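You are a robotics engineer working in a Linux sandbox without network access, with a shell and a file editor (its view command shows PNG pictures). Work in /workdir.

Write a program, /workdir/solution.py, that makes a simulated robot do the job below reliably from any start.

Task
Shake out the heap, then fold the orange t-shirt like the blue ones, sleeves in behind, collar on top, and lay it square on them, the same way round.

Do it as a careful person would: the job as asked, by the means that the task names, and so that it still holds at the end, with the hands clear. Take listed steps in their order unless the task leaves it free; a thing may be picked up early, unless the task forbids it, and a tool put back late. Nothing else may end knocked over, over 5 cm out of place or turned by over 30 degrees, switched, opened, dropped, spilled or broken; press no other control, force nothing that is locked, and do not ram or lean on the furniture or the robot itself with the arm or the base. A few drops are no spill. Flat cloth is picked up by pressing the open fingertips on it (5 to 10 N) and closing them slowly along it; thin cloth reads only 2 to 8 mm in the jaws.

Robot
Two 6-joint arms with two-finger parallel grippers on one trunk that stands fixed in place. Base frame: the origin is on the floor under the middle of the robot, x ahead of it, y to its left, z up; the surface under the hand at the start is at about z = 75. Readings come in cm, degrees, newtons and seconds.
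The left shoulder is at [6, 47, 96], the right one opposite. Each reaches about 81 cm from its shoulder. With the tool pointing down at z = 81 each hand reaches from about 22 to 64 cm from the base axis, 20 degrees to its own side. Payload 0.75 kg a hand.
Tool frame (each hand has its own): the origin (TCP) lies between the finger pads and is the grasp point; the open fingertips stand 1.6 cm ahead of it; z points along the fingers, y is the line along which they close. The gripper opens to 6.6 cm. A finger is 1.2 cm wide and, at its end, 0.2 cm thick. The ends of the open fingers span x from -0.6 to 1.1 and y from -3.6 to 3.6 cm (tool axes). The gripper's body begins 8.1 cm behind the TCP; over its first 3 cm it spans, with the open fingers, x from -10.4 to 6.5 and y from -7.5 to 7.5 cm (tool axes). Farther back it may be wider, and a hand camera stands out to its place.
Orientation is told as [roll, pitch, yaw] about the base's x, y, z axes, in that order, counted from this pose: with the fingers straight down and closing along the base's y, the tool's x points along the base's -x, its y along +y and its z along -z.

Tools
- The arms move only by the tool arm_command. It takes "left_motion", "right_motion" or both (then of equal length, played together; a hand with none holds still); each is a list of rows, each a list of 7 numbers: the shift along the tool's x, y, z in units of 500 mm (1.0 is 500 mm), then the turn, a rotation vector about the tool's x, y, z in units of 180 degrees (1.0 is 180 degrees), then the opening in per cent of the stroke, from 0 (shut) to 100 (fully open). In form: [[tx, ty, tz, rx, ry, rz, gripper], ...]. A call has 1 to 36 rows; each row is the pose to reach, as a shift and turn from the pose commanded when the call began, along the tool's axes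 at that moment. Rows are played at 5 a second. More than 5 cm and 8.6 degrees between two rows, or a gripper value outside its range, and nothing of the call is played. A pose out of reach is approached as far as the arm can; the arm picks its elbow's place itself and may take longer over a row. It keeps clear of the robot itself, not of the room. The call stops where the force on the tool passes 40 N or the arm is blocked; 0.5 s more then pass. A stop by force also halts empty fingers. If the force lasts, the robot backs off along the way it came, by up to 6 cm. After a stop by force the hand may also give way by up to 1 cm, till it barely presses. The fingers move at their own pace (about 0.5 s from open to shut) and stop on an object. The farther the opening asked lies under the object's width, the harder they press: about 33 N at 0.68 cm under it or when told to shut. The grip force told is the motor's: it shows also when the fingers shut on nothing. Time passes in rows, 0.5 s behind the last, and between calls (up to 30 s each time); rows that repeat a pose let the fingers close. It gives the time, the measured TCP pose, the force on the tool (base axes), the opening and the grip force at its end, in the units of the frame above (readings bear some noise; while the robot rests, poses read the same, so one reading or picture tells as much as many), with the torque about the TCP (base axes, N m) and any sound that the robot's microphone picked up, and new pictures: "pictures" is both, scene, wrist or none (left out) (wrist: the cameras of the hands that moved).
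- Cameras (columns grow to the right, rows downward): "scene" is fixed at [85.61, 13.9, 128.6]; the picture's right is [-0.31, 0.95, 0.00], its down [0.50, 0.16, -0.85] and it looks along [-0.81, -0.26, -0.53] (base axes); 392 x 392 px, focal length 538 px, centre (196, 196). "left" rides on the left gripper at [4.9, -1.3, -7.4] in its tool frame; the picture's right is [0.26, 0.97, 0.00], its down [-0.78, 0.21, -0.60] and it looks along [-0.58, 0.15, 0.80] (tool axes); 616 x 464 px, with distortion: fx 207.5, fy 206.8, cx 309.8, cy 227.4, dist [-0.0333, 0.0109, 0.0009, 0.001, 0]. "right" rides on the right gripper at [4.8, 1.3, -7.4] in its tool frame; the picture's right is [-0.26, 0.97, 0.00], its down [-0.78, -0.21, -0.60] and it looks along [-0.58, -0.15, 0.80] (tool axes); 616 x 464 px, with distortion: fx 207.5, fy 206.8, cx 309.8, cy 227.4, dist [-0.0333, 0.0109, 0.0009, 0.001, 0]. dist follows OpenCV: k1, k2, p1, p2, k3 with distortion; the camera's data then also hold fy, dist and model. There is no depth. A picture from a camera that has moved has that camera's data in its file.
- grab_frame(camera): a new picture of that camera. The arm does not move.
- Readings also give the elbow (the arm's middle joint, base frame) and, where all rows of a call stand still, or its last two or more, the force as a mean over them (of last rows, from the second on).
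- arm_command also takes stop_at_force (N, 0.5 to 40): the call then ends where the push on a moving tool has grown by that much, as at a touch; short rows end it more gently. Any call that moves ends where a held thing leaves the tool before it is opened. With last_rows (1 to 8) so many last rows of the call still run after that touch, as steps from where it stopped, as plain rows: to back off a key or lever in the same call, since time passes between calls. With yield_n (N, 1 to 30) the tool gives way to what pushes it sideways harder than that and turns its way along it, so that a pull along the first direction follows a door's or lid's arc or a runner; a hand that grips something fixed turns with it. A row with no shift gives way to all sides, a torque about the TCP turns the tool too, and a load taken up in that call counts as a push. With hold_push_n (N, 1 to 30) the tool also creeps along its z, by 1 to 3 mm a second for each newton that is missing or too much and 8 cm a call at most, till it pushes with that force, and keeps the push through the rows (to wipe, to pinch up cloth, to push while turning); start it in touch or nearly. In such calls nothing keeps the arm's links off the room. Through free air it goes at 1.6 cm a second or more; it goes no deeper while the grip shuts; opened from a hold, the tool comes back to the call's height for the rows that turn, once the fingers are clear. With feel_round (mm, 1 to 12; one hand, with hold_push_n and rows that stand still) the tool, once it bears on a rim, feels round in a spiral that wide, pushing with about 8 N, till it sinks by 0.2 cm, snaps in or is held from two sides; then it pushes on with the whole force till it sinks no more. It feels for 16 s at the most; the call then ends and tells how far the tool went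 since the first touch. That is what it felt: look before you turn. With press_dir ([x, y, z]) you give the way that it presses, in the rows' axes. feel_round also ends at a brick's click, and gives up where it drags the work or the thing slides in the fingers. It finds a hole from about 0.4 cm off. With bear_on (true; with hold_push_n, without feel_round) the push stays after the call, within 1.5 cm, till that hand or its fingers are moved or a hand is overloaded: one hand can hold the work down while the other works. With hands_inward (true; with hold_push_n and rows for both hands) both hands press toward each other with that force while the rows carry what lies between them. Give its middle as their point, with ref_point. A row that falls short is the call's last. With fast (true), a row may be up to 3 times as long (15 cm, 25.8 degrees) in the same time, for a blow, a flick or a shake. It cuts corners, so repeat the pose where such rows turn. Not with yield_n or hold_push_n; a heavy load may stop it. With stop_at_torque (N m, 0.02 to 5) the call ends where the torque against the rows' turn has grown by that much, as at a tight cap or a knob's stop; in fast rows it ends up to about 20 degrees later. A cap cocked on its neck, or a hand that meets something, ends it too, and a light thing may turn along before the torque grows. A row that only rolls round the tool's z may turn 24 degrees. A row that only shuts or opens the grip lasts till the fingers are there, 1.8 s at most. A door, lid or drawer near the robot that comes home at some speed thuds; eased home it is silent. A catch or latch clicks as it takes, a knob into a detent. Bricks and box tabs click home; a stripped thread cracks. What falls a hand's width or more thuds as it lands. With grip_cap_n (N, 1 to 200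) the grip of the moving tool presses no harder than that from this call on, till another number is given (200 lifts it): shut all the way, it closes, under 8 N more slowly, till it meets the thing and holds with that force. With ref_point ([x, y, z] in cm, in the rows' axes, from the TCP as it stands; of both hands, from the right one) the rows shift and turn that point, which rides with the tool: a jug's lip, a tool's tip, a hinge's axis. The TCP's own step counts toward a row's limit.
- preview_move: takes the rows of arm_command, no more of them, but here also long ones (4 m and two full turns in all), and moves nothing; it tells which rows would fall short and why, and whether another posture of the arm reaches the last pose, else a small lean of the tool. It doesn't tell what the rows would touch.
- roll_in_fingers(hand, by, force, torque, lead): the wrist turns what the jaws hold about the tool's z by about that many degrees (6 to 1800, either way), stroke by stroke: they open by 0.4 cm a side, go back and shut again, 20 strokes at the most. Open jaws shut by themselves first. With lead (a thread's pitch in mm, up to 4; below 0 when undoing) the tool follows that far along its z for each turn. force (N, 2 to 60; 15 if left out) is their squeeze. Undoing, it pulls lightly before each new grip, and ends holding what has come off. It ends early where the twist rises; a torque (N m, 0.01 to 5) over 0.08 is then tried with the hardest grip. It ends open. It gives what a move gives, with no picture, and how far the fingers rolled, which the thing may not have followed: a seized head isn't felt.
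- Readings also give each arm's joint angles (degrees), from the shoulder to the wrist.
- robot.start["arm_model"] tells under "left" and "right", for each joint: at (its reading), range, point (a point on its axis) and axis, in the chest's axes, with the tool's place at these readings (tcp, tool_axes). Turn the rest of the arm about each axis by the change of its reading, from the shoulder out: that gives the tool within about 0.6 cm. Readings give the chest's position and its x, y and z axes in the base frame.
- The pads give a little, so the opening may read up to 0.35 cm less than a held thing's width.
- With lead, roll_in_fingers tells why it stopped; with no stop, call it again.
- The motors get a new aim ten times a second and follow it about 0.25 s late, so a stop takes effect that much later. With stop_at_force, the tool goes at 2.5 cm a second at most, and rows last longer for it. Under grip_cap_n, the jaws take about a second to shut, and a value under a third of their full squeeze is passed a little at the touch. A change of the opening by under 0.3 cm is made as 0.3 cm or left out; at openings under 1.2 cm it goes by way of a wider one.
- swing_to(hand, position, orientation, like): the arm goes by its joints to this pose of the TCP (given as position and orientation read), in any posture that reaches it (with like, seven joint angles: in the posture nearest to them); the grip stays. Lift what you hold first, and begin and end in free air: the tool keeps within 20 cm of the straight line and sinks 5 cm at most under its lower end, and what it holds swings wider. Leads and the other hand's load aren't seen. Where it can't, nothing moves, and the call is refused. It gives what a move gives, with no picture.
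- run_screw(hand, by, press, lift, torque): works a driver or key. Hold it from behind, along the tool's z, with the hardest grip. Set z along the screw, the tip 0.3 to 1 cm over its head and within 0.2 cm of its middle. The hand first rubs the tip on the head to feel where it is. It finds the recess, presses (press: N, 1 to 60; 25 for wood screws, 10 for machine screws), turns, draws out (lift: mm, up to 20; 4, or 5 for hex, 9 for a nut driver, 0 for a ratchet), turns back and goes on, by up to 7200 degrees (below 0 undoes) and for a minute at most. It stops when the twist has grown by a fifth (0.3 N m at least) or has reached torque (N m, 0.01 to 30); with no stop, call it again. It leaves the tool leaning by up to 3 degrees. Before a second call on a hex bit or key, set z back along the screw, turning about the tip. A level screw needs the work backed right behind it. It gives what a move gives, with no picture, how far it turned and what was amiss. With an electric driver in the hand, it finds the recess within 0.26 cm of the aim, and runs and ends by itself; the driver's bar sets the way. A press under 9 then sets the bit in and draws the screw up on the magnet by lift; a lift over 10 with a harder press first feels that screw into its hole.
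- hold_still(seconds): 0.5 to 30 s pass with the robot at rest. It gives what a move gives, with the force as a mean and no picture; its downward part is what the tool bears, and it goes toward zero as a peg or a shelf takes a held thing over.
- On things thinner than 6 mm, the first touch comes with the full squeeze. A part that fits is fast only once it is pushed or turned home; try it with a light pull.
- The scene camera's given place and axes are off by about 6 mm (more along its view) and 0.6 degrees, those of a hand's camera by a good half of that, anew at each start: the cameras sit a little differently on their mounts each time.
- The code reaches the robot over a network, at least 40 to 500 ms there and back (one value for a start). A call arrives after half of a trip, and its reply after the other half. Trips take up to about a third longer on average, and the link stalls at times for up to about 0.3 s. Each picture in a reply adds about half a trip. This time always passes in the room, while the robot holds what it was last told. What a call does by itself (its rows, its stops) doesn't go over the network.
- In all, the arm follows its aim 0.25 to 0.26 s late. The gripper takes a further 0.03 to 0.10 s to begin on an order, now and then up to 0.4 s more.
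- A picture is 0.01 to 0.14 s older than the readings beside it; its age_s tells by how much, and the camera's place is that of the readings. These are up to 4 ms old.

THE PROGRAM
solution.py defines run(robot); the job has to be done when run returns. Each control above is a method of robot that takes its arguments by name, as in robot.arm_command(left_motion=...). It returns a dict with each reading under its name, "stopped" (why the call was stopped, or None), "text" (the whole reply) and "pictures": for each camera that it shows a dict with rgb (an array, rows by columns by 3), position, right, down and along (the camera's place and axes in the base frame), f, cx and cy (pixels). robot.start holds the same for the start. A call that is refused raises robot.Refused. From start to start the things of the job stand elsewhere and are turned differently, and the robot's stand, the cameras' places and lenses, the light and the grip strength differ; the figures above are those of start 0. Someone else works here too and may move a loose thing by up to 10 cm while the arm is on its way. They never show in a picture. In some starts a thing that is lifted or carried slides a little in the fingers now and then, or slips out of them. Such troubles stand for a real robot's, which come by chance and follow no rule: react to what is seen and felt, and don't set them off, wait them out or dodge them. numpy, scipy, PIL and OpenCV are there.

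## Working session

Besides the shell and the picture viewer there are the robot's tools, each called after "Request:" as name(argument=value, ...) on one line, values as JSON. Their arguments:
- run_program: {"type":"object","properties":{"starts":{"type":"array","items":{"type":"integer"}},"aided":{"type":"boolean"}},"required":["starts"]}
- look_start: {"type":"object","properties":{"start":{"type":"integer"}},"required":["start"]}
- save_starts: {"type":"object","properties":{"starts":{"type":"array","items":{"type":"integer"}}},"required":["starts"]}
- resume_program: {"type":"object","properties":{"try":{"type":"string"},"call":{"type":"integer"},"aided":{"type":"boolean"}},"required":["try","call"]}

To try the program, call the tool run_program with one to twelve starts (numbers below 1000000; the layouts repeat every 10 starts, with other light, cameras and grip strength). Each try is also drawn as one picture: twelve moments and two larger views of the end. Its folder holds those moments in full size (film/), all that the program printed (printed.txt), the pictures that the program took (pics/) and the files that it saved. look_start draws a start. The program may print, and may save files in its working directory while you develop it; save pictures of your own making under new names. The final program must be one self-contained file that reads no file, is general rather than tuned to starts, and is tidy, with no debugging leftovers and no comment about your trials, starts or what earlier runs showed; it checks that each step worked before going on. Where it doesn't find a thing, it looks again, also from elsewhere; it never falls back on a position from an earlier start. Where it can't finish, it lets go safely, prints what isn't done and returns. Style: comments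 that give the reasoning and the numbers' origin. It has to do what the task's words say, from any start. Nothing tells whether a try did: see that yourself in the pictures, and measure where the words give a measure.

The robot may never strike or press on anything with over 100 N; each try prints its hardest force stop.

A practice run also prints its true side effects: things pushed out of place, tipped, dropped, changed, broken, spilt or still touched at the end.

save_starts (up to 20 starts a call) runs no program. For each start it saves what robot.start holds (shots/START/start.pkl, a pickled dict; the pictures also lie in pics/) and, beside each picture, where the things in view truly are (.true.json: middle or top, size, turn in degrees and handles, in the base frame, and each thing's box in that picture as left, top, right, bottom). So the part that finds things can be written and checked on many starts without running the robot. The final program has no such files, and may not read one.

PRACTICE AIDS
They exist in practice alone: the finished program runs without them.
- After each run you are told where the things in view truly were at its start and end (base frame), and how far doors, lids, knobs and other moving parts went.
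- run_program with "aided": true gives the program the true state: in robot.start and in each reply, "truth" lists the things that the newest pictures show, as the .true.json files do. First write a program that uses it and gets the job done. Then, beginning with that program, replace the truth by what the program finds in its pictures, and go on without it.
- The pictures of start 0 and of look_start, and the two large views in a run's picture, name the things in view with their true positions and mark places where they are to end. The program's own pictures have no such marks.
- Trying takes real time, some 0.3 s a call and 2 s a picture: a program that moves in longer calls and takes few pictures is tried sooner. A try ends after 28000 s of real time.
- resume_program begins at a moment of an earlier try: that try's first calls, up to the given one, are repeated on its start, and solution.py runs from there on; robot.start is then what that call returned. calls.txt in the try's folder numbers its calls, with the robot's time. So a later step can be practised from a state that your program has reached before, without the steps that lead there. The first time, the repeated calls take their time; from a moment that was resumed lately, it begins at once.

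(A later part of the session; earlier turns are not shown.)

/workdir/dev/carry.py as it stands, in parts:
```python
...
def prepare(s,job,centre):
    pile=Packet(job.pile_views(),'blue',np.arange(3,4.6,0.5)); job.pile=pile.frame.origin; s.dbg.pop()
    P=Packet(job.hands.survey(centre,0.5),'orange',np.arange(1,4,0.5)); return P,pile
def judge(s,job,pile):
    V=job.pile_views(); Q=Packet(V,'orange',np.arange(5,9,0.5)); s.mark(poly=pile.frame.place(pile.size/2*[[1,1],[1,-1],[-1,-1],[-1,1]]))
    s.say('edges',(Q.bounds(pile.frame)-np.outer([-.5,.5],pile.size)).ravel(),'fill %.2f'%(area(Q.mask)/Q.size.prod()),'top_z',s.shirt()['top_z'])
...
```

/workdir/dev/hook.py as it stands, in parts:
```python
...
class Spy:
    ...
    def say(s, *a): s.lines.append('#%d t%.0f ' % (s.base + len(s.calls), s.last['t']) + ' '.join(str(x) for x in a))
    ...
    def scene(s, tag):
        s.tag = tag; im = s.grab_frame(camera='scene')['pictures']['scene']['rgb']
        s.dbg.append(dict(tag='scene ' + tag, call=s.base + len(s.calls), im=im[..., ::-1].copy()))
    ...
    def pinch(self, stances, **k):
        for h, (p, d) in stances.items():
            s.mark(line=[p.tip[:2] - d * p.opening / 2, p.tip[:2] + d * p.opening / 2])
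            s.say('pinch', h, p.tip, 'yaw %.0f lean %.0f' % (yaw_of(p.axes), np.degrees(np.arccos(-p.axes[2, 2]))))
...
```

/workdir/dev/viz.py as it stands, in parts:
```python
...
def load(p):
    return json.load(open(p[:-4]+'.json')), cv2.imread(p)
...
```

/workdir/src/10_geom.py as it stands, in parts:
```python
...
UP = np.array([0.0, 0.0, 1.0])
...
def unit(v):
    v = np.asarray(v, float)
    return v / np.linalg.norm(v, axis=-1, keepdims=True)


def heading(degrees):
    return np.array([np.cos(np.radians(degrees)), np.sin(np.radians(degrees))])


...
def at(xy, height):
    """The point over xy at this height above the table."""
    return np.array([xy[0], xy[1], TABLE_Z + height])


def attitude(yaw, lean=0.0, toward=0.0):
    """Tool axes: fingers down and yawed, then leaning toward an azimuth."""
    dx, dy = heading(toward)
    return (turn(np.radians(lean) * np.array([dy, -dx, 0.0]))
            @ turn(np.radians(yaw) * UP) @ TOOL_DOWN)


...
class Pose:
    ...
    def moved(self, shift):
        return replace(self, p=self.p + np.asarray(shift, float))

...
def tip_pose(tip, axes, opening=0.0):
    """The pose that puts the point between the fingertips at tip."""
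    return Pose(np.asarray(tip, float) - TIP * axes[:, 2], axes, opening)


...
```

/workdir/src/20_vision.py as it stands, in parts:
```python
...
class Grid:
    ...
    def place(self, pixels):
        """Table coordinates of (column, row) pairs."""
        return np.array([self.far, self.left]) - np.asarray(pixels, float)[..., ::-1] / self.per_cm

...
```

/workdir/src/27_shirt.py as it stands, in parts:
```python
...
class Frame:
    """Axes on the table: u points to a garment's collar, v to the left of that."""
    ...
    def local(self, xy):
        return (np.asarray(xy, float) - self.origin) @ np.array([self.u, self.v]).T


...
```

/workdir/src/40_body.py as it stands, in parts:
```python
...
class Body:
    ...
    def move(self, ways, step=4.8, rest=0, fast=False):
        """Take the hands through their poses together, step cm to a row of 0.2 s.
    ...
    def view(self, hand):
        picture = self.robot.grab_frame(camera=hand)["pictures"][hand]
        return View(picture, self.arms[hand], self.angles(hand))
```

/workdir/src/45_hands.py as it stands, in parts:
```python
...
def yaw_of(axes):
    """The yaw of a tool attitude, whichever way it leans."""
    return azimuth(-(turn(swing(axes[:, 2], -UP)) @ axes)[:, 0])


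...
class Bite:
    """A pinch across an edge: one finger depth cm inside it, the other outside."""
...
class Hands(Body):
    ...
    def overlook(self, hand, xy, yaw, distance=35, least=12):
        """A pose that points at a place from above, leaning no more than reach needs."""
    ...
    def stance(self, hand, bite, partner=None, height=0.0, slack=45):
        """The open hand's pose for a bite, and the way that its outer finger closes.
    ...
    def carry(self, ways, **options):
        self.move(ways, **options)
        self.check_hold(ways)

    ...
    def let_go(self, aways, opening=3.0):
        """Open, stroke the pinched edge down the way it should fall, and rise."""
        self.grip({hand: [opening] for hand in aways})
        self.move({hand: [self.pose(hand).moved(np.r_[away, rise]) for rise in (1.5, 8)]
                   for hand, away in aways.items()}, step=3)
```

```bash
cd /workdir; cat src/50_job*
```

```text
# ---------------------------------------------------------------- the job

# Right-hand poses (x, y, z, yaw, lean, toward) that work every joint and
# together see the whole table.
LOOKOUTS = [(30, -20, 108, 0, 0, 0), (40, -15, 100, 45, 10, 45), (36, -18, 100, 90, 30, 90),
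            (45, -20, 100, 185, 10, 45), (38, -40, 100, 0, 0, 0), (30, -25, 112, 30, 15, 30)]


def bluntness(mask, points, radius):
    """The share of cloth in a disc round each point: a half on an edge, a quarter at a corner."""
    return MAP.sample(cv2.filter2D(np.float32(mask), -1, disc(radius) / disc(radius).sum()), points)


def end_bite(mask, point):
    """A bite on the outline at this point, closing toward the cloth next to it."""
    cloth = MAP.xy[mask]
    near = cloth[np.linalg.norm(cloth - point, axis=1) < 5]
    return Bite(point, azimuth(near.mean(0) - point), 2.6, 3.8)


class Job:
    def __init__(self, robot):
        self.hands = Hands(robot)
        self.bench = None    # middle of the place where the shirt is folded
        self.shirt = None    # where the shirt was last seen
        self.pile = None
        self.tried = 0

    # ------------------------------------------------------------ looking round

    def look_round(self):
        """Calibrate the arms, find shirt and pile, and choose the place to fold."""
        hands, views = self.hands, []
        for hand in HANDS:
            for lookout in LOOKOUTS:
                hands.move(hands.alone({hand: [hands.mirrored(hand, *lookout)]}), rest=1)
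                views.append(hands.view(hand))
        marks, miss = calibrate(list(hands.arms.values()), views)
        if marks < 100 or miss > 1.5:
            raise Trouble("the arms could not be calibrated")
        sight = Sight(views, 1.0)
        shirt, pile = sight.piece("orange"), sight.piece("blue")
        if min(area(shirt), area(pile)) < 50:
            raise Trouble("the shirt or the pile is not to be seen")
        self.shirt, self.pile = MAP.xy[shirt].mean(0), MAP.xy[pile].mean(0)
        self.choose_bench(sight, shirt)

    def choose_bench(self, sight, shirt):
        """The place nearest the robot's middle where the flat shirt has room."""
        bare = (sight.votes["wood"] > 0.5 * sight.seen) & (sight.seen > 0.3 * sight.covered)
        free = np.uint8(bare | (MAP.distance(shirt) < 2.5))
        room = MAP.distance(cv2.morphologyEx(free, cv2.MORPH_CLOSE, disc(0.8)) == 0)
        edge = Lay.EDGE + [LENGTH / 2, 0]
        edge = np.vstack([edge, -edge])

        def cost(centre):
            cramped = np.maximum(2.5 - MAP.sample(room, centre + edge), 0)
            return (cramped ** 2).sum() + 0.5 * abs(centre[0] - 43) + 0.03 * (centre[1] + 1) ** 2

        # Nearer than x = 41, the shirt's near end could not be pinched.
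        self.bench = min((np.array([x, y], float) for x in range(41, 47) for y in range(-13, 9)), key=cost)

    def look(self, centre=None, size=1.0):
        sight = Sight(self.hands.survey(self.shirt if centre is None else centre, size))
        mask = sight.piece("orange")
        if area(mask) < 50:
            raise Trouble("the shirt is not to be seen")
        self.shirt = MAP.xy[mask].mean(0)
        return sight

    # ------------------------------------------------------------ shaking out

    def pick_from_heap(self, mask):
        """Pinch an end that sticks out of the heap; another one at each new attempt."""
        points = outline(mask)[::3]
        order = np.argsort(bluntness(mask, points, 7) + 0.004 * points[:, 0])
        ends = []
        for point in points[order]:
            if all(np.linalg.norm(point - end) > 8 for end in ends):
                ends.append(point)
        ends = np.roll(ends[:3], -self.tried, 0)
        self.tried += 1
        for end in ends:
            for hand in sorted(HANDS, key=lambda h: -SIDE[h] * (end - self.shirt)[1]):
                try:
                    stance = self.hands.stance(hand, end_bite(mask, end))
                except Trouble:
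                    continue
                return hand, self.hands.pinch({hand: stance}, clearance=7, alone=True)[hand]
        raise Trouble("no end of the heap is within reach")

    def aloft(self, hand, dx, dy, height, lean, yaw=None):
        """A holding pose over the bench; dy counts toward the hand's own side."""
        inward = -90 * SIDE[hand]
        return tip_pose(at(self.bench + [dx, SIDE[hand] * dy], height),
                        attitude(inward if yaw is None else yaw, lean, inward))

    def trail(self, hand, held):
        """Shake the shirt by one point and lay its lowest end out toward the other hand."""
        hands, other = self.hands, OTHER[hand]
        # It hangs up to 42 cm long.
        hands.carry({hand: [held.moved(15 * UP), self.aloft(hand, -6, 0, 47, 45)]})
        hands.shake([hand])
        hands.carry({hand: [self.aloft(hand, -6, *row) for row in
                            ((-11, 45, 55), (-10, 39, 50), (19, 17, 30))]}, step=3.5, rest=1)
        spot = self.bench + [-6, SIDE[other] * 12]
        views = [hands.views_from({other: hands.overlook(other, spot + shift, SIDE[hand] * yaw, 28)})[0]
                 for shift, yaw in (((0, 0), 105), ((4, 0), 15))]
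        mask = Sight(views).piece("orange")
        if area(mask) < 20:
            raise Trouble("the trailing end is not to be seen")
        points = outline(mask)
        length = np.linalg.norm(points - hands.pose(hand).tip[:2], axis=1)
        # A sleeve may lie aside, a little shorter than the shoulder; its tip is the sharper.
        tip = points[(length - 25 * bluntness(mask, points, 5)).argmax()]
        return end_bite(mask, tip), length.max()

    def shake_out(self, mask):
        """Open the heap: the lowest point of a hanging cloth is always one of its ends.

        Held by two opposite ends, a hem corner and a sleeve, the shirt hangs
        folded once along that line, and laid down it shows both shoulders.
        """
        hands = self.hands
        hand, held = self.pick_from_heap(mask)
        for _ in range(3):
            bite, length = self.trail(hand, held)
            other = OTHER[hand]
            if length > 24:
                break
            # A short trail means that the first point was no end: change over to the new one.
            hands.carry({hand: [self.aloft(hand, -6, 21, 8, 30)]})
            hands.let_go({hand: [0, 0]})
            hand, held = other, hands.pinch({other: hands.stance(other, bite)}, alone=True)[other]
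        else:
            raise Trouble("the shirt does not hang long")
        held = hands.pinch({other: hands.stance(other, bite)})[other]
        hands.carry({other: [held.moved(12 * UP)]})
        # The ends are 41 cm apart, less the two pinches.
        hands.carry({h: [self.aloft(h, -2, 17.5, 33, 45)] for h in HANDS})
        hands.shake(HANDS)
        hands.carry({h: [self.aloft(h, dx, 17.5, height, 30) for dx, height in
                         ((12, 29), (11, 23), (-12, 3))] for h in HANDS}, step=4, rest=1)
        hands.let_go({h: [0, 2 * SIDE[h]] for h in HANDS}, 4.0)
        self.shirt = self.bench + [-2, 0]

    def hang_and_lay(self, lay, u, v, outward):
        """Lift the shirt by two points of its top or bottom edge, shake it and lay it face down.

        outward is 1 for the shoulders and -1 for the hem.
        """
        hands = self.hands
        edges = sorted((lay.edge_at((u, side * v), (outward, 0)) for side in (1, -1)), key=lambda p: -p[1])
        edges = dict(zip(HANDS, edges))
        inward = lay.frame.angle + 90 + 90 * outward
        stances = {h: hands.stance(h, Bite(edges[h], inward, 2.3, 3.5), edges[OTHER[h]])
                   for h in HANDS}
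        held = hands.pinch(stances)
        line = held["left"].tip - held["right"].tip
        half = np.linalg.norm(line) / 2
        yaws = {h: yaw_of(held[h].axes) + 90 - azimuth(line) for h in HANDS}
        # Drawn on the way its held edge points, it keeps its side up; drawn back, it turns over.
        way = np.sign(outward * lay.frame.u @ heading(azimuth(line) - 90)) * (-1 if lay.face_up else 1)
        drop = (LENGTH + u if outward > 0 else -u) - 1.5

        def both(rows, lean):
            return {h: [self.aloft(h, dx, half, height, lean, yaws[h]) for dx, height in rows] for h in HANDS}

        hands.carry({h: [held[h].moved(10 * UP)] for h in HANDS})
        hands.carry(both([(-5, drop + 9)], 45), rest=2)
        hands.shake(HANDS)
        # The low edge touches down just short of its place and is drawn 3 cm, which smooths it.
        path = [(-2, drop + 6), (-1.5, drop), (0.45 * drop, 0.48 * drop), (drop - 3.5, 4), (drop - 0.5, 1.5)]
        hands.carry(both([(way * (along - LENGTH / 2), height) for along, height in path], 30),
                    step=4, rest=1)
        hands.let_go({h: [2 * way, SIDE[h]] for h in HANDS}, 4.0)
        self.shirt = self.bench

    def spread(self):
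        """Bring the shirt to lie flat and face down on the bench."""
        for _ in range(10):
            lay = Lay(self.look())
            across = abs(lay.frame.u[0])
            if lay.flat and not lay.face_up and across > 0.95 and lay.near(self.bench):
                return lay
            if across > 0.5 and lay.shows_shoulders:
                self.hang_and_lay(lay, -2.5, 9.5, 1)
            elif across > 0.5 and lay.shows_hem:
                self.hang_and_lay(lay, -LENGTH, 10.5, -1)
            else:
                self.shake_out(lay.mask)
        raise Trouble("the shirt does not come to lie flat")

    # ------------------------------------------------------------ folding

    def fold_in(self, frame, side, edge, end, apex):
        """Take a point of one side's edge over to end; both are (u, v) in the shirt's axes."""
        hands, inward = self.hands, frame.angle - 90 * side
        hand = "left" if side * frame.v[1] > 0 else "right"
        stance = hands.stance(hand, Bite(frame.place(edge), inward, 2.5, 3.5))
        held = hands.pinch({hand: stance}, alone=True)
        hands.turn_over(held, {hand: tip_pose(at(frame.place(end), 2), held[hand].axes)}, apex)
        hands.let_go({hand: 1.5 * heading(inward)}, 2.0)

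    def fold_sides(self, lay, half):
        """Fold sleeves and sides onto the back, to a strip of this half width."""
        frame = lay.frame
        points = frame.local(outline(lay.mask))
        for side in (1, -1):
            tip = points[(side * points[:, 1] - 0.1 * points[:, 0]).argmax()]
            reach = (side * tip[1] + 20.3) / 2
            self.fold_in(frame, side, tip, (-9.3, side * (2 * half + 3.2 - reach)), 9)
        points = frame.local(outline(self.look(self.bench).piece("orange")))
        for side in (1, -1):
            low = points[(points[:, 0] < -27) & (points[:, 0] > -31)]
            edge = low[(side * low[:, 1]).argmax()]
            if side * edge[1] > half + 0.5:
                self.fold_in(frame, side, edge, (edge[0], side * (2 * half + 1.2 - 12.4)), 4)
        return self.look(self.bench)

    def fold_half(self, frame, mask, apex=12):
        """Lay the shoulders over onto the hem, the collar's tips 2 cm past it."""
        hands = self.hands
        points = frame.local(MAP.xy[mask])
        upper = points[(points[:, 0] < -4) & (points[:, 0] > -16), 1]
        middle, half = (upper.max() + upper.min()) / 2, np.ptp(upper) / 2
        top, hem = points[:, 0].max(), points[np.abs(points[:, 1] - middle) < 5, 0].min()
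        edges, ends = {}, {}
        for side in (1, -1):
            hand = "left" if side * frame.v[1] > 0 else "right"
            v = middle + side * (half - 1.7)
            u = points[np.abs(points[:, 1] - v) < 0.3, 0].max()
            edges[hand] = frame.place((u, v))
            ends[hand] = frame.place((hem - 2 + (top - u) + 2.5, v))
        stances, lands = {}, {}
        for hand in HANDS:
            bite = Bite(edges[hand], frame.angle + 180, 4.2, 5.2)
            stances[hand] = hands.stance(hand, bite, edges[OTHER[hand]])
            lands[hand] = hands.stance(hand, Bite(ends[hand], frame.angle, 0, 0), ends[OTHER[hand]], 3)[0]
        hands.turn_over(hands.pinch(stances), lands, apex)
        hands.let_go({hand: -1.5 * frame.u for hand in HANDS}, 2.5)

    # ------------------------------------------------------------ onto the pile

    @property
    def pile_hand(self):
        return "right" if self.pile[1] < self.bench[1] else "left"

    def pile_views(self):
        hands, hand = self.hands, self.pile_hand
        views = []
        for yaw in (105, 15, -75):
            hands.move(hands.alone({hand: [hands.overlook(hand, self.pile, -SIDE[hand] * yaw, 36, 0)]}), rest=1)
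            views.append(hands.view(hand))
        return views

    def lay_on_pile(self, packet, pile, base=0.0):
        """Lift the packet by the middle of its fold, where both halves hang from, and lay it on."""
        hands, hand, frame = self.hands, self.pile_hand, packet.frame
        fold = frame.place((-packet.size[0] / 2, 0))
        stance = hands.stance(hand, Bite(fold, frame.angle, 3.6, 5.4), height=base, slack=0)
        held = hands.pinch({hand: stance}, clearance=5, alone=True)[hand]
        high = pile.top + 22
        hands.carry({hand: [tip_pose(at(fold + along * frame.u, height), held.axes)
                            for along, height in ((5, base + 10), (11, high))]}, step=3)
        axes = attitude(yaw_of(held.axes) + pile.frame.angle - frame.angle)
        end = -pile.size[0] / 2 + 2.5

        def over(u, height):
            return tip_pose(at(pile.frame.place((u, 0)), height), axes)

        hands.carry({hand: [over(end + 16, high)]}, step=3, rest=3)
        hands.carry({hand: [over(end + along, pile.top + height) for along, height in
                            ((16, 17), (11, 13.5), (3.5, 7.5), (0, 3))]}, step=2.5, rest=1)
        hands.let_go({hand: -0.5 * pile.frame.u}, 4.0)
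```

```bash
cd /workdir; cat dev/hook.py dev/carry.py dev/y5.py dev/y3.py dev/y2.py dev/last.sh dev/mk.sh; ls runs | tail -30
```

```text
# ======== development hooks (never part of the final file) ========
import pickle, time, os, sys, traceback
np.set_printoptions(precision=1, suppress=True, linewidth=200)
class Spy:
    def __init__(s, robot):
        s.r = robot; s.Refused = robot.Refused; s.log = []; s.calls = []; s.tag = ''; s.truth = robot.start.get('truth')
        s.start = dict(robot.start); s.resumed = 'arm_model' not in robot.start; s.t0 = time.time()
        s.last = s.start; s.body = None; s.lines = []; s.dbg = []; s.base = 0; s.job = None
        if s.resumed:
            s.start['arm_model'] = pickle.load(open('/workdir/shots/0/start.pkl', 'rb'))['arm_model']
            s.start['chest position'] = [0, 0.01, 96.]; s.start['chest axes'] = np.eye(3).tolist()
    def say(s, *a): s.lines.append('#%d t%.0f ' % (s.base + len(s.calls), s.last['t']) + ' '.join(str(x) for x in a))
    def _keep(s, name, kw, r):
        slim = {k: v for k, v in r.items() if k not in ('pictures', 'truth', 'arm_model')}
        s.calls.append(dict(name=name, kw=kw, reply=slim, tag=s.tag))
        if 'left_position' in r: s.last = r
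        if r.get('truth') is not None: s.truth = r['truth']
        for cam, p in (r.get('pictures') or {}).items():
            p = dict(p); p['rgb'] = cv2.imencode('.jpg', p['rgb'], [cv2.IMWRITE_JPEG_QUALITY, 97, cv2.IMWRITE_JPEG_SAMPLING_FACTOR, cv2.IMWRITE_JPEG_SAMPLING_FACTOR_444])[1]
            s.log.append(dict(tag=s.tag, cam=cam, pic=p, truth=r.get('truth'), call=s.base + len(s.calls), read={k: v for k, v in s.last.items() if k not in ('pictures', 'truth', 'arm_model')}))
        ex = [l for l in r['text'].split('\n') if l.strip() and not l.startswith(('left_', 'right_', 't:', 'chest', 'left joints allow', 'right joints allow'))]
        if ex and name != 'grab_frame': s.say('TEXT', str(ex)[:300])
        return r
    def __getattr__(s, name):
        f = getattr(s.r, name)
        return lambda **kw: s._keep(name, kw, f(**kw))
    def shirt(s):
        for t in s.truth or []:
            if 'orange' in t.get('name', ''): return t
    def note(s, tag, hands=HANDS):
        b = s.body; L = s.last
        s.say(tag, *['| %s tip %s F %s w %.2f' % (h[0], b.pose(h).tip, np.array(L[h + '_force']), b.width(h)) for h in hands])
    def scene(s, tag):
        s.tag = tag; im = s.grab_frame(camera='scene')['pictures']['scene']['rgb']
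        s.dbg.append(dict(tag='scene ' + tag, call=s.base + len(s.calls), im=im[..., ::-1].copy()))
    def shot(s, hand, tag):
        s.tag = tag; im = s.body.view(hand).rgb
        s.dbg.append(dict(tag=hand + ' ' + tag, call=s.base + len(s.calls), im=im[:300, 130:490, ::-1].copy()))
    def mark(s, **k):
        for d in s.dbg[::-1]:
            if 'views' in d: d.setdefault('marks', []).append(k); return
    def save(s):
        pickle.dump(s.log, open('log.pkl', 'wb')); pickle.dump(s.calls, open('calls.pkl', 'wb')); pickle.dump(s.dbg, open('dbg.pkl', 'wb'))
        pickle.dump({h: a.errors for h, a in s.body.arms.items()}, open('cal.pkl', 'wb'))
        pickle.dump({k: v for k, v in vars(s.job).items() if isinstance(v, (np.ndarray, int, float, bool))}, open('job.pkl', 'wb'))
        open('log.txt', 'w').write('\n'.join(s.lines) + '\n')
        print('real %.0f s, robot %.0f s, %d calls, %d pictures' % (time.time() - s.t0, s.last['t'], len(s.calls), len(s.log)))
def wrap_method(cls, name, before=None, after=None):
    f = getattr(cls, name)
    def g(self, *a, **k):
        if before: before(self, *a, **k)
        try: r = f(self, *a, **k)
        except Trouble as e:
            if not getattr(e, 'told', 0): e.told = 1; SPY.say('TROUBLE in', name, e)
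            raise
        if after: after(self, r, *a, **k)
        return r
    setattr(cls, name, g)
def instrument(s):
    wrap_method(Body, 'view', after=lambda b, v, h: setattr(v, 'index', len(s.log) - 1))
    def sight(self, r, views, height=0.5):
        s.dbg.append(dict(tag=s.tag, call=s.base + len(s.calls), views=[v.index for v in views], height=height, truth=s.shirt()))
    wrap_method(Sight, '__init__', after=sight)
    def lay(self, r, sight):
        s.mark(poly=self.frame.place(SHIRT), text='s%.0f o%.2f m%.1f%s' % (self.score(self.frame), self.overlap, np.abs(self.off).max(), ' UP' * int(self.face_up)))
        s.say('lay at', self.frame.origin, 'angle %.0f score %.0f overlap %.2f worst %.1f up %d sh %d hem %d' % (self.frame.angle, self.score(self.frame), self.overlap, np.abs(self.off).max(), self.face_up, self.shows_shoulders, self.shows_hem), 'open', (s.shirt() or {}).get('lies_open'))
    wrap_method(Lay, '__init__', after=lay)
    def pinch(self, stances, **k):
        for h, (p, d) in stances.items():
            s.mark(line=[p.tip[:2] - d * p.opening / 2, p.tip[:2] + d * p.opening / 2])
            s.say('pinch', h, p.tip, 'yaw %.0f lean %.0f' % (yaw_of(p.axes), np.degrees(np.arccos(-p.axes[2, 2]))))
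    wrap_method(Hands, 'pinch', before=pinch, after=lambda self, r, st, **k: s.note('pinched', st))
    wrap_method(Hands, 'let_go', before=lambda self, aw, *a, **k: s.note('let go', aw))
    for n in [n for n in vars(Job) if not n.startswith('_') and callable(getattr(Job, n)) and n not in QUIET]:
        def before(self, *a, n=n, **k): s.tag = n; s.say('>', n)
        wrap_method(Job, n, before=before)
    wrap_method(Job, 'trail', after=lambda self, r, *a: s.say('trail length %.1f' % r[1], s.shirt() and s.shirt()['own_corners']))
    wrap_method(Job, 'choose_bench', after=lambda self, r, *a: s.say('bench', self.bench, 'pile', self.pile))
QUIET = ('aloft', 'look', 'pile_hand')
RESUME = None
def run(robot):
    global SPY
    s = SPY = Spy(robot); job = s.job = Job(s); b = s.body = job.hands
    instrument(s)
    if RESUME:
        d, s.base = RESUME
        for h, e in pickle.load(open('/workdir/runs/%s/cal.pkl' % d, 'rb')).items(): b.arms[h].errors = e
        vars(job).update(pickle.load(open('/workdir/runs/%s/job.pkl' % d, 'rb')))
        for h in HANDS:
            if b.width(h) < 1.0: b.opening[h] = 0.0
    try: experiment(s, job)
    except Exception as e:
        s.say('FAILED', traceback.format_exc()[-700:] if not isinstance(e, Trouble) else e); print('FAILED', repr(e)[:100])
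    finally: s.save()
def profile(s, frame, mask):
    P = frame.local(MAP.xy[mask]); out = []
    for u in (-4, -9, -14, -19, -24, -29, -32):
        q = P[np.abs(P[:, 0] - u) < 0.3, 1]
        out.append('%.1f/%.1f' % (q.max(), q.min()) if len(q) else '-')
    s.say('profile', *out, 'u %.1f..%.1f' % (P[:, 0].min(), P[:, 0].max()))
    s.mark(poly=frame.place([(0, 8.1), (0, -8.1), (-33.5, -8.1), (-33.5, 8.1)]))
def packet_note(self, r, views, colour, heights):
    s = SPY
    del s.dbg[len(s.dbg) - len(heights) - 1:-1]
    s.dbg[-1]['colour'] = colour; s.dbg[-1]['tag'] = 'packet ' + colour
    s.mark(poly=self.frame.place(self.size / 2 * [[1, 1], [1, -1], [-1, -1], [-1, 1]]), text='%.1fx%.1f top %.1f' % (*self.size, self.top))
    s.say('packet', colour, self.frame.origin, 'angle %.0f' % wrap(self.frame.angle), 'size', self.size, 'top', self.top, 'star', self.star)
wrap_method(Packet, '__init__', after=packet_note)
def watch(s,job,target,tag,move=True):
    h=job.hands
    if move:
        tip=at((target[0]+2,max(target[1]+30,-14)),20); d=np.array(target)-tip; d[2]+=4
        lean=np.degrees(np.arccos(-unit(d)[2])); h.move({'left':[tip_pose(tip,attitude(azimuth(d)+180,lean,azimuth(d)))]})
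    s.tag=tag; im=h.view('left').rgb
    s.dbg.append(dict(tag=tag,call=s.base+len(s.calls),im=im[:200,200:430,::-1][::-1,::-1].copy()))
def side(s,job,tag,pile):
    h=job.hands; tip=at(pile+[0,30],16); h.move({'left':[tip_pose(tip,attitude(-90,72,-90))]})
    s.tag=tag; im=h.view('left').rgb
    s.dbg.append(dict(tag=tag,call=s.base+len(s.calls),im=im[:200,200:430,::-1].copy()))
def prepare(s,job,centre):
    pile=Packet(job.pile_views(),'blue',np.arange(3,4.6,0.5)); job.pile=pile.frame.origin; s.dbg.pop()
    P=Packet(job.hands.survey(centre,0.5),'orange',np.arange(1,4,0.5)); return P,pile
def judge(s,job,pile):
    V=job.pile_views(); Q=Packet(V,'orange',np.arange(5,9,0.5)); s.mark(poly=pile.frame.place(pile.size/2*[[1,1],[1,-1],[-1,-1],[-1,1]]))
    s.say('edges',(Q.bounds(pile.frame)-np.outer([-.5,.5],pile.size)).ravel(),'fill %.2f'%(area(Q.mask)/Q.size.prod()),'top_z',s.shirt()['top_z'])
def hang_lay(s,job,P,pile,uv,rel,depth,opening,length,short,jiggle=0,lean=0):
    hands,hand,F=job.hands,'right',P.frame
    p=F.place(P.size/2*uv); d=heading(F.angle+rel)
    held=hands.pinch({hand:hands.stance(hand,Bite(p,F.angle+rel,depth,opening),slack=0)},clearance=5,alone=True)[hand]
    high=pile.top+length+5
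    hands.carry({hand:[tip_pose(at(p+a*d,z),held.axes) for a,z in ((5,10),(0.6*length,high))]},step=3); s.scene('hang')
    yaw=yaw_of(held.axes)+pile.frame.angle-F.angle; d=heading(pile.frame.angle+rel); q=pile.frame.place(pile.size/2*uv)+short*d
    over=lambda a,z,l=0:tip_pose(at(q+a*d,z),attitude(yaw,l,azimuth(d)))
    hands.carry({hand:[over(length,high)]},step=3,rest=3)
    hands.carry({hand:[over(k*length,pile.top+2+z*(length-2),l*lean) for k,z,l in ((1,1,0),(.7,.75,.5))]},step=2.5); side(s,job,'half down',job.pile)
    hands.carry({hand:[over(k*length,pile.top+2.5+z*(length-2),l*lean) for k,z,l in ((.22,.3,1),(0,0,1))]},step=2.5,rest=1); side(s,job,'down',job.pile)
    if jiggle:
        c=hands.pose(hand); hands.carry({hand:[c.moved(np.r_[k*jiggle*d,0]) for k in (1,-1,1,-1,0)]},step=4.8)
    hands.let_go({hand:-0.5*d},4.5); side(s,job,'free',job.pile)
RESUME=('026_start11',149)
def experiment(s,job):
    P,pile=prepare(s,job,job.bench-[10,0])
    hang_lay(s,job,P,pile,np.array([-1,0]),0,5.2,6.5,15,1.0)
    judge(s,job,pile)
RESUME=('025_start11',127)
def experiment(s,job):
    F=Frame(job.frame[:2],job.frame[2])
    m=job.look(job.bench).piece('orange')
    wrap_method(Hands,'turn_over',after=lambda *a:s.scene('over'))
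    job.fold_half(F,m); job.look(job.bench-[8,0],0.6); s.scene('half')
RESUME=('023_start11',77)
def experiment(s,job):
    lay=Lay(job.look(job.bench))
    job.frame=np.r_[lay.frame.origin,lay.frame.angle]
    S=job.fold_sides(lay,8.0); profile(s,lay.frame,S.piece('orange'))
#!/bin/bash
# last.sh selector cols scale window : log and picture of the newest run
cd /workdir; rm -f pics/a.png; d=$(ls -d runs/* | tail -1); echo $d; grep -v "> \|pinch [lr]" $d/log.txt | sed 's/F \[[^]]*\] //g' | cut -c1-170; python dev/dbg.py $(basename $d) "$@"
#!/bin/bash
# mk.sh experiment.py : build solution.py for an experiment
cd /workdir; cat src/*.py dev/hook.py "$@" > solution.py; python -c "import ast;ast.parse(open('/workdir/solution.py').read())"
018_start3
019_start3
020_start3
021_start3
022_start10
022_start11
022_start12
022_start13
022_start14
022_start15
022_start16
022_start17
022_start18
022_start19
023_start10
023_start11
023_start12
023_start13
023_start14
023_start15
023_start16
023_start17
023_start18
023_start19
024_start11
025_start11
026_start11
027_start11
028_start11
029_start11
```

View /workdir/pics/a.png

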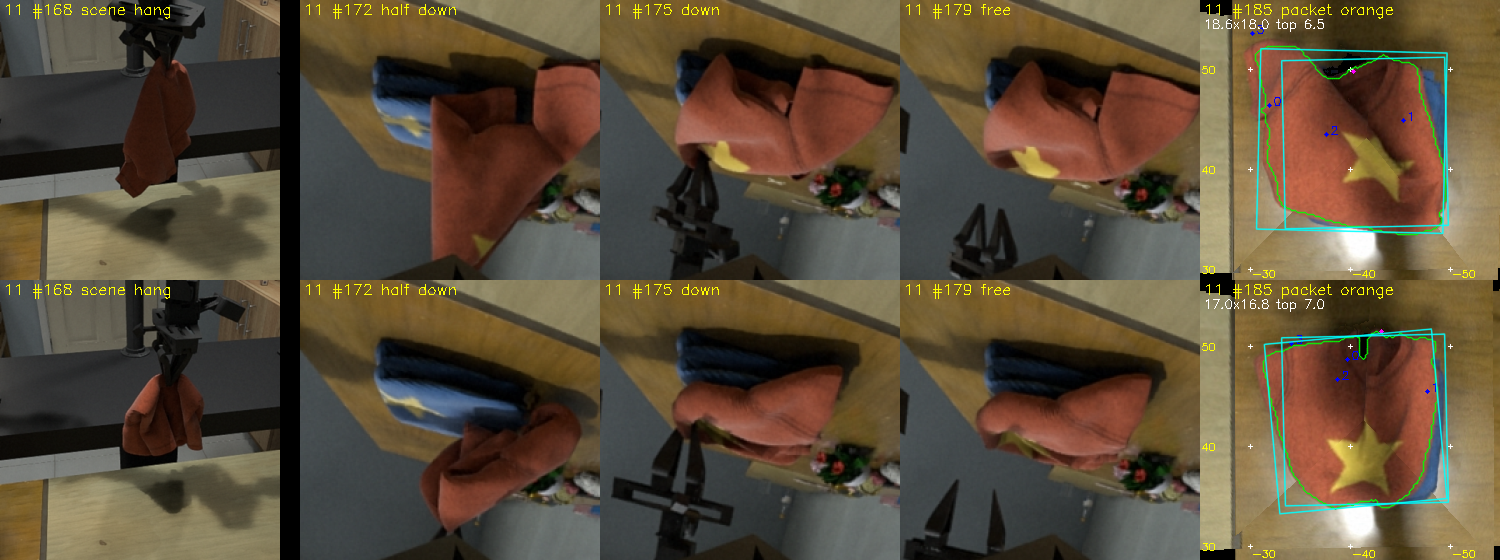

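View /workdir/start0/pics/000_scene.png

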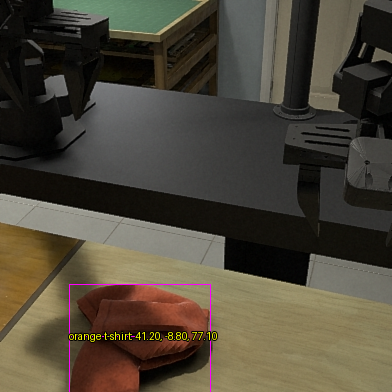

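```bash
cd /workdir; cat shots/1/pics/*right*.true.json | head -c 1800; echo; cat runs/029_start11/log.txt | cut -c1-200; python - <<'E'
import pickle,numpy as np
s=pickle.load(open('shots/0/start.pkl','rb'));print(s['arm_model']['right']['range'], s['arm_model']['right']['point'])
E
cat dev/dbg.py
```

```text
{"time_s": 0.0, "things": [{"name": "orange t-shirt", "centre": [41.1, -3.7, 77.1], "corners": [[52.3, -10.2, 75.4], [43.1, 4.3, 77.7], [35.2, 5.0, 76.0], [34.7, -13.3, 76.4]], "top_z": 81.2, "own_corners": [[35.8, -12.2, 75.2], [40.7, -10.2, 77.1], [51.2, -10.7, 75.3], [36.5, 5.1, 75.1]], "lies_open": 0.27, "neck": [50.1, -5.7, 75.8], "box": [369, 72, 497, 173]}, {"name": "folded blue t-shirt", "centre": [42.7, -41.7, 78.0], "size": [16.3, 17.8, 2.0], "yaw": -88.0, "tilt": 0, "foot_top_z": [77.0, 79.0], "box": [167, 146, 274, 232]}, {"name": "folded blue t-shirt", "centre": [42.5, -42.6, 76.0], "size": [16.3, 17.8, 2.0], "yaw": -91.0, "tilt": 0, "foot_top_z": [74.8, 77.2], "box": [170, 143, 265, 194]}]}
#149 t278 > pile_views
#155 t289 packet blue [ 42.7 -41.4] angle 1 size [16.8 16.3] top 3.0 star [-5.   0.6]
#161 t298 packet orange [29.8 -1.5] angle -178 size [17.6 18. ] top 2.0 star [-2.6  0.3]
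#161 t298 pinch right [36.6 -1.3 75. ] yaw 92 lean 0
#166 t310 pinched | r tip [34.9 -2.1 75.9] F [ 5.   7.  -3.1] w 0.62
#175 t328 let go | r tip [ 35.7 -41.4  81. ] F [3.9 1.1 0.2] w 0.60
#179 t333 > pile_views
#185 t347 packet orange [ 42.6 -40.4] angle 5 size [17.  16.8] top 7.0 star [-3.9 -0.2]
#185 t347 edges [-0.2  0.9  0.1  1.5] fill 0.87 top_z 84.0
[[-175.0, 175.0], [-104.0, 70.0], [0.0, 0.0], [2.0, 178.0], [-175.0, 175.0], [-105.0, 126.0], [-175.0, 175.0]] [[6.0, -47.0, -4.81], [6.0, -47.0, 0.0], [6.0, -47.0, 0.0], [14.01, -40.04, 28.69], [29.11, -26.93, 28.86], [36.65, -20.37, 28.95], [36.49, -20.51, 18.47]]
# dbg.py runprefix "selector(list of entries)" cols px/cm [window]  -> pics/a.png ; one group of pictures for each start
exec(open('/workdir/dev/common.py').read())
def render(d,e,log,arms,s,win):
    if 'im' in e:
        H=int(win[0]*2*s); return cv2.resize(e['im'],(int(H*e['im'].shape[1]/e['im'].shape[0]),H),interpolation=cv2.INTER_AREA)[:,:int(win[1]*2*s)]
    V=[]
    for i in e['views']:
        l=log[i]; pic=dict(l['pic']); pic['rgb']=cv2.imdecode(pic['rgb'],1); a=arms[l['cam']]
        V.append(View(pic,a,np.radians(l['read'][l['cam']+'_joint angles'])[a.joints]))
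    S=Sight(V,e['height']); m=S.piece(e.get('colour','orange'))
    c=(MAP.xy[m].min(0)+MAP.xy[m].max(0))/2 if m.any() else np.array([42.,-5])
    g=Grid((c[0]-win[0],c[0]+win[0]),(c[1]-win[1],c[1]+win[1]),s); o=mosaic(V[-1:] if ONE else V,g,e['height']); ticks(o,g); outline_on(o,g,m)
    t=e['truth']; row=28
    if t and 'own_corners' in t:
        for k,p in enumerate(t['own_corners']): dot_on(o,g,p,r=2,text=str(k))
        dot_on(o,g,t['neck'],(255,0,255),2)
    for k in e.get('marks',[]):
        if 'poly' in k: poly_on(o,g,k['poly'],(255,255,0))
        if 'line' in k: poly_on(o,g,k['line'],(255,255,255),False); [dot_on(o,g,p,(255,255,255),2) for p in k['line']]
        if 'text' in k: cv2.putText(o,k['text'],(3,row),0,0.42,(255,255,255),1); row+=13
    return o
ONE=os.environ.get('ONE')
ims=[];lab=[]; s=float(sys.argv[4]); win=eval(sys.argv[5]) if len(sys.argv)>5 else (22,25)
for pre in sys.argv[1].split(','):
  for d in sorted(glob.glob('/workdir/runs/%s*'%pre),key=lambda d:(d.split('_start')[0],int(d.split('start')[-1]))):
    if not os.path.exists(d+'/dbg.pkl'): continue
    D=pickle.load(open(d+'/dbg.pkl','rb')); log=pickle.load(open(d+'/log.pkl','rb')); arms=new_arms()
    for h,e in pickle.load(open(d+'/cal.pkl','rb')).items(): arms[h].errors=e
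    T=lambda *tags:[e for e in D if any(t in e['tag'] for t in tags)]
    for e in eval(sys.argv[2]):
        ims.append(render(d,e,log,arms,s,win)); lab.append('%s #%d %s'%(d.split('start')[-1],e['call'],e['tag']))
cv2.imwrite('/workdir/pics/a.png',sheet(ims,int(sys.argv[3]),labels=lab)); print(len(ims))
```

```bash
cd /workdir; cat >> dev/carry.py <<'E'
def top(s,job,tag,xy):
    h=job.hands; h.move({'left':[h.overlook('left',np.array(xy,float),-105,30)]}); s.tag=tag; im=h.view('left').rgb
    s.dbg.append(dict(tag=tag,call=s.base+len(s.calls),im=im[:260,160:460,::-1].copy()))
def tow_path(P,pile,uv,rel,inset,straight,ell=16,k=12):
    """rel: direction from the pinch into the packet, in its own axes"""
    F=P.frame; a0=F.angle+rel+180; a1=pile.frame.angle+rel+180
    p0=F.place(P.size/2*uv)-inset*heading(a0); p1=pile.frame.place(pile.size/2*uv)-inset*heading(a1)
    q0=p0-ell*heading(a0); q3=p1-(ell+straight)*heading(a1)
    q1=q0+k*heading(a0); q2=q3-k*heading(a1)
    t=np.linspace(0,1,15)[:,None]
    Q=(1-t)**3*q0+3*t*(1-t)**2*q1+3*t*t*(1-t)*q2+t**3*q3
    D=unit((1-t)**2*(q1-q0)+2*t*(1-t)*(q2-q1)+t*t*(q3-q2))
    ang=np.degrees(np.unwrap(np.arctan2(D[:,1],D[:,0]))); ang+=a0-ang[0]
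    pts=list(zip(Q+ell*D,ang))
    pts+=[(p1-d*heading(a1),ang[-1]) for d in np.linspace(straight,0,6)[1:]]
    return pts
def tow(s,job,P,pile,uv,rel,depth,opening,inset,straight=12,low=3.5,over=4,k=12,edge=0):
    hands,hand,F=job.hands,'right',P.frame
    p=F.place(P.size/2*uv)+edge*heading(F.angle+rel)
    held=hands.pinch({hand:hands.stance(hand,Bite(p,F.angle+rel,depth,opening),slack=0)},clearance=5,alone=True)[hand]
    pts=tow_path(P,pile,uv,rel,inset,straight,k=k); y0=yaw_of(held.axes)-pts[0][1]; way=[]
    for xy,a in pts:
        gap=np.linalg.norm(np.maximum(np.abs(pile.frame.local(xy))-pile.size/2,0))
        z=np.interp(gap,[3,10],[4+over,low]); way.append(tip_pose(at(xy,z),attitude(y0+a)))
    s.say('path',[tuple(np.round(w.tip).astype(int).tolist()) for w in way[::2]])
    way[-1]=way[-1].moved((2.5-over)*UP)
    hands.carry({hand:way[1:8]},step=3); s.scene('turning')
    hands.carry({hand:way[8:13]},step=3); side(s,job,'before',job.pile+[8,22])
    hands.carry({hand:way[13:17]},step=2.5); side(s,job,'climb',job.pile+[3,8])
    hands.carry({hand:way[17:]},step=2.5,rest=1); side(s,job,'down',job.pile)
    hands.let_go({hand:-0.5*heading(pile.frame.angle+rel)},4.0)
def side(s,job,tag,pile):
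    h=job.hands; tip=at(pile+[0,30],18); h.move({'left':[tip_pose(tip,attitude(-90,66,-90))]})
    s.tag=tag; im=h.view('left').rgb
    s.dbg.append(dict(tag=tag,call=s.base+len(s.calls),im=im[:220,190:440,::-1][::-1,::-1].copy()))
E
cat > dev/y6.py <<'E'
RESUME=('026_start11',149)
def experiment(s,job):
    P,pile=prepare(s,job,job.bench-[10,0])
    tow(s,job,P,pile,np.array([-1,-1]),45,4.2,5.4,2.5,edge=1.0)
    judge(s,job,pile)
E
dev/mk.sh dev/carry.py dev/y6.py; python - <<'E'
exec(open('/workdir/dev/common.py').read())
exec(open('/workdir/dev/carry.py').read())
from types import SimpleNamespace as N
P=N(frame=Frame(np.array([29.8,-1.5]),-178),size=np.array([17.6,18])); pile=N(frame=Frame(np.array([42.7,-41.4]),1),size=np.array([16.8,16.3]))
for k in (12,20):
  print([(p.round().tolist(),round(a)) for p,a in tow_path(P,pile,np.array([-1,-1]),45,2.5,12,k=k)])
E
```

```text
[([37.0, 6.0], 47), ([43.0, 2.0], 23), ([46.0, -3.0], 4), ([49.0, -7.0], -9), ([52.0, -10.0], -18), ([55.0, -13.0], -25), ([57.0, -16.0], -31), ([60.0, -20.0], -36), ([62.0, -23.0], -42), ([63.0, -27.0], -48), ([64.0, -31.0], -56), ([63.0, -35.0], -67), ([59.0, -39.0], -83), ([52.0, -41.0], -107), ([45.0, -39.0], -134), ([43.0, -41.0], -134), ([41.0, -43.0], -134), ([40.0, -44.0], -134), ([38.0, -46.0], -134), ([36.0, -48.0], -134)]
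[([37.0, 6.0], 47), ([42.0, 5.0], 31), ([48.0, 3.0], 16), ([52.0, -0.0], 3), ([56.0, -4.0], -9), ([59.0, -7.0], -19), ([62.0, -11.0], -28), ([64.0, -15.0], -36), ([65.0, -20.0], -45), ([65.0, -25.0], -55), ([64.0, -29.0], -67), ([61.0, -34.0], -82), ([57.0, -37.0], -99), ([51.0, -39.0], -117), ([45.0, -39.0], -134), ([43.0, -41.0], -134), ([41.0, -43.0], -134), ([40.0, -44.0], -134), ([38.0, -46.0], -134), ([36.0, -48.0], -134)]
```

```bash
cd /workdir; sed -i 's/2.5,edge=1.0)/2.5,edge=1.0,k=25,straight=12)/' dev/y6.py; dev/mk.sh dev/carry.py dev/y6.py; python - <<'E'
exec(open('/workdir/dev/common.py').read())
exec(open('/workdir/dev/carry.py').read())
from types import SimpleNamespace as N
P=N(frame=Frame(np.array([29.8,-1.5]),-178),size=np.array([17.6,18])); pile=N(frame=Frame(np.array([42.7,-41.4]),1),size=np.array([16.8,16.3]))
for k in (25,):
  print([(p.round().tolist(),round(a)) for p,a in tow_path(P,pile,np.array([-1,-1]),45,2.5,12,k=k)])
E
```

```text
[([37.0, 6.0], 47), ([43.0, 7.0], 34), ([49.0, 6.0], 21), ([54.0, 3.0], 8), ([58.0, 0.0], -4), ([62.0, -4.0], -15), ([65.0, -8.0], -26), ([66.0, -13.0], -36), ([67.0, -18.0], -48), ([67.0, -23.0], -60), ([65.0, -28.0], -74), ([61.0, -32.0], -89), ([56.0, -35.0], -105), ([50.0, -38.0], -121), ([45.0, -39.0], -134), ([43.0, -41.0], -134), ([41.0, -43.0], -134), ([40.0, -44.0], -134), ([38.0, -46.0], -134), ([36.0, -48.0], -134)]
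```

Request:
resume_program(try="026_start11", call=149, aided=true)

```text
start 11: the program ran to its end; ended at 300 s after 12 calls; force stops 0; side effects: none; picture: runs/030_start11/film.png
truly, at the start (base frame, cm): orange t-shirt middle [41.1, -3.7, 77.1], its own corners (two of the hem, then the upper outer ends) [[35.8, -12.2, 75.2], [40.7, -10.2, 77.1], [51.2, -10.7, 75.3], [36.5, 5.1, 75.1]], the middle of its top edge [50.1, -5.7, 75.8], 27% lying open; folded blue t-shirt middle [42.7, -41.8, 78.0], turned -88.0 degrees; folded blue t-shirt middle [42.5, -42.6, 76.0], turned -91.0 degrees; test button middle [65.0, 12.0, 77.0], slid to -0.0 (shut 0.0, open 0.3); screwdriver middle [59.2, 26.3, 75.8], turned -70.0 degrees; battery tester middle [69.0, 12.0, 76.5], turned -90.0 degrees
truly, at the end (base frame, cm): orange t-shirt middle [30.3, -2.4, 76.2], its own corners (two of the hem, then the upper outer ends) [[26.3, -3.2, 76.0], [26.7, 4.1, 75.9], [28.2, -6.3, 76.9], [25.5, -1.9, 75.7]], the middle of its top edge [21.3, -1.3, 72.9], 33% lying open
truly, parts that move: test button slides from 0 (shut) to 3 (open) mm: -0 at the start, -0 to -0 on the way, -0 at the end
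FAILED Trouble('the right hand cannot pinch at [38.  7.]')
real 24 s, robot 298 s, 12 calls, 7 pictures
```

```bash
cd /workdir; python - <<'E'
import re
t=open('dev/carry.py').read()
t=t.replace("""    p=F.place(P.size/2*uv)+edge*heading(F.angle+rel)
    held=hands.pinch({hand:hands.stance(hand,Bite(p,F.angle+rel,depth,opening),slack=0)},clearance=5,alone=True)[hand]
    pts""","""    p=F.place(P.size/2*uv+edge)
    held=hands.pinch({hand:hands.stance(hand,Bite(p,F.angle+brel,depth,opening),slack=15)},clearance=5,alone=True)[hand]
    pts""").replace("k=12,edge=0):","k=12,edge=0,brel=0):")
open('dev/carry.py','w').write(t)
E
sed -i 's/edge=1.0/edge=np.array([0.3,2.4]),brel=15/' dev/y6.py; dev/mk.sh dev/carry.py dev/y6.py
```

```text
(no output)
```

Request:
resume_program(try="026_start11", call=149, aided=true)

```text
start 11: the program ran to its end; ended at 348 s after 36 calls; force stops 0; side effects: none; picture: runs/031_start11/film.png
truly, at the start (base frame, cm): orange t-shirt middle [41.1, -3.7, 77.1], its own corners (two of the hem, then the upper outer ends) [[35.8, -12.2, 75.2], [40.7, -10.2, 77.1], [51.2, -10.7, 75.3], [36.5, 5.1, 75.1]], the middle of its top edge [50.1, -5.7, 75.8], 27% lying open; folded blue t-shirt middle [42.7, -41.8, 78.0], turned -88.0 degrees; folded blue t-shirt middle [42.5, -42.6, 76.0], turned -91.0 degrees; test button middle [65.0, 12.0, 77.0], slid to -0.0 (shut 0.0, open 0.3); screwdriver middle [59.2, 26.3, 75.8], turned -70.0 degrees; battery tester middle [69.0, 12.0, 76.5], turned -90.0 degrees
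truly, at the end (base frame, cm): orange t-shirt middle [41.1, -40.9, 80.2], its own corners (two of the hem, then the upper outer ends) [[45.2, -39.3, 80.1], [45.3, -46.9, 79.9], [43.2, -36.9, 81.2], [45.9, -40.5, 79.6]], the middle of its top edge [51.7, -41.1, 79.0], 34% lying open; folded blue t-shirt middle [42.4, -42.3, 78.0], turned -86.0 degrees; folded blue t-shirt middle [42.4, -42.7, 76.0], turned -90.0 degrees
truly, parts that move: test button slides from 0 (shut) to 3 (open) mm: -0 at the start, -0 to -0 on the way, -0 at the end; tester spring slides from 0 (shut) to 3 (open) mm: -0 at the start, -0 to -0 on the way, -0 at the end; green box lid turns from 0 (shut) to 115 (open) degrees: -0 at the start, -0 to -0 on the way, -0 at the end
real 200 s, robot 347 s, 36 calls, 14 pictures
```

```bash
cd /workdir; dev/last.sh D 3 11 "(15,17)"
```

```text
runs/031_start11
#155 t289 packet blue [ 42.7 -41.4] angle 0 size [16.5 16.2] top 3.5 star [-4.9  0.5]
#161 t298 packet orange [29.7 -1.6] angle -176 size [18.1 17.8] top 2.0 star [-2.6  0.4]
#166 t310 pinched | r tip [35.1  4.1 76. ] w 0.70
#166 t310 path [(36, 6, 78), (49, 6, 78), (58, 0, 78), (65, -8, 78), (68, -18, 78), (65, -28, 78), (57, -36, 81), (45, -39, 83), (41, -43, 83), (38, -46, 83)]
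#177 t330 let go | r tip [ 36.4 -47.8  81.5] w 0.66
#185 t347 packet orange [ 42.4 -40.5] angle 6 size [19.  18.4] top 5.5 star [-3.5 -0.1]
#185 t347 edges [-1.6 -0.3  1.   2. ] fill 0.91 top_z 82.3
6
```

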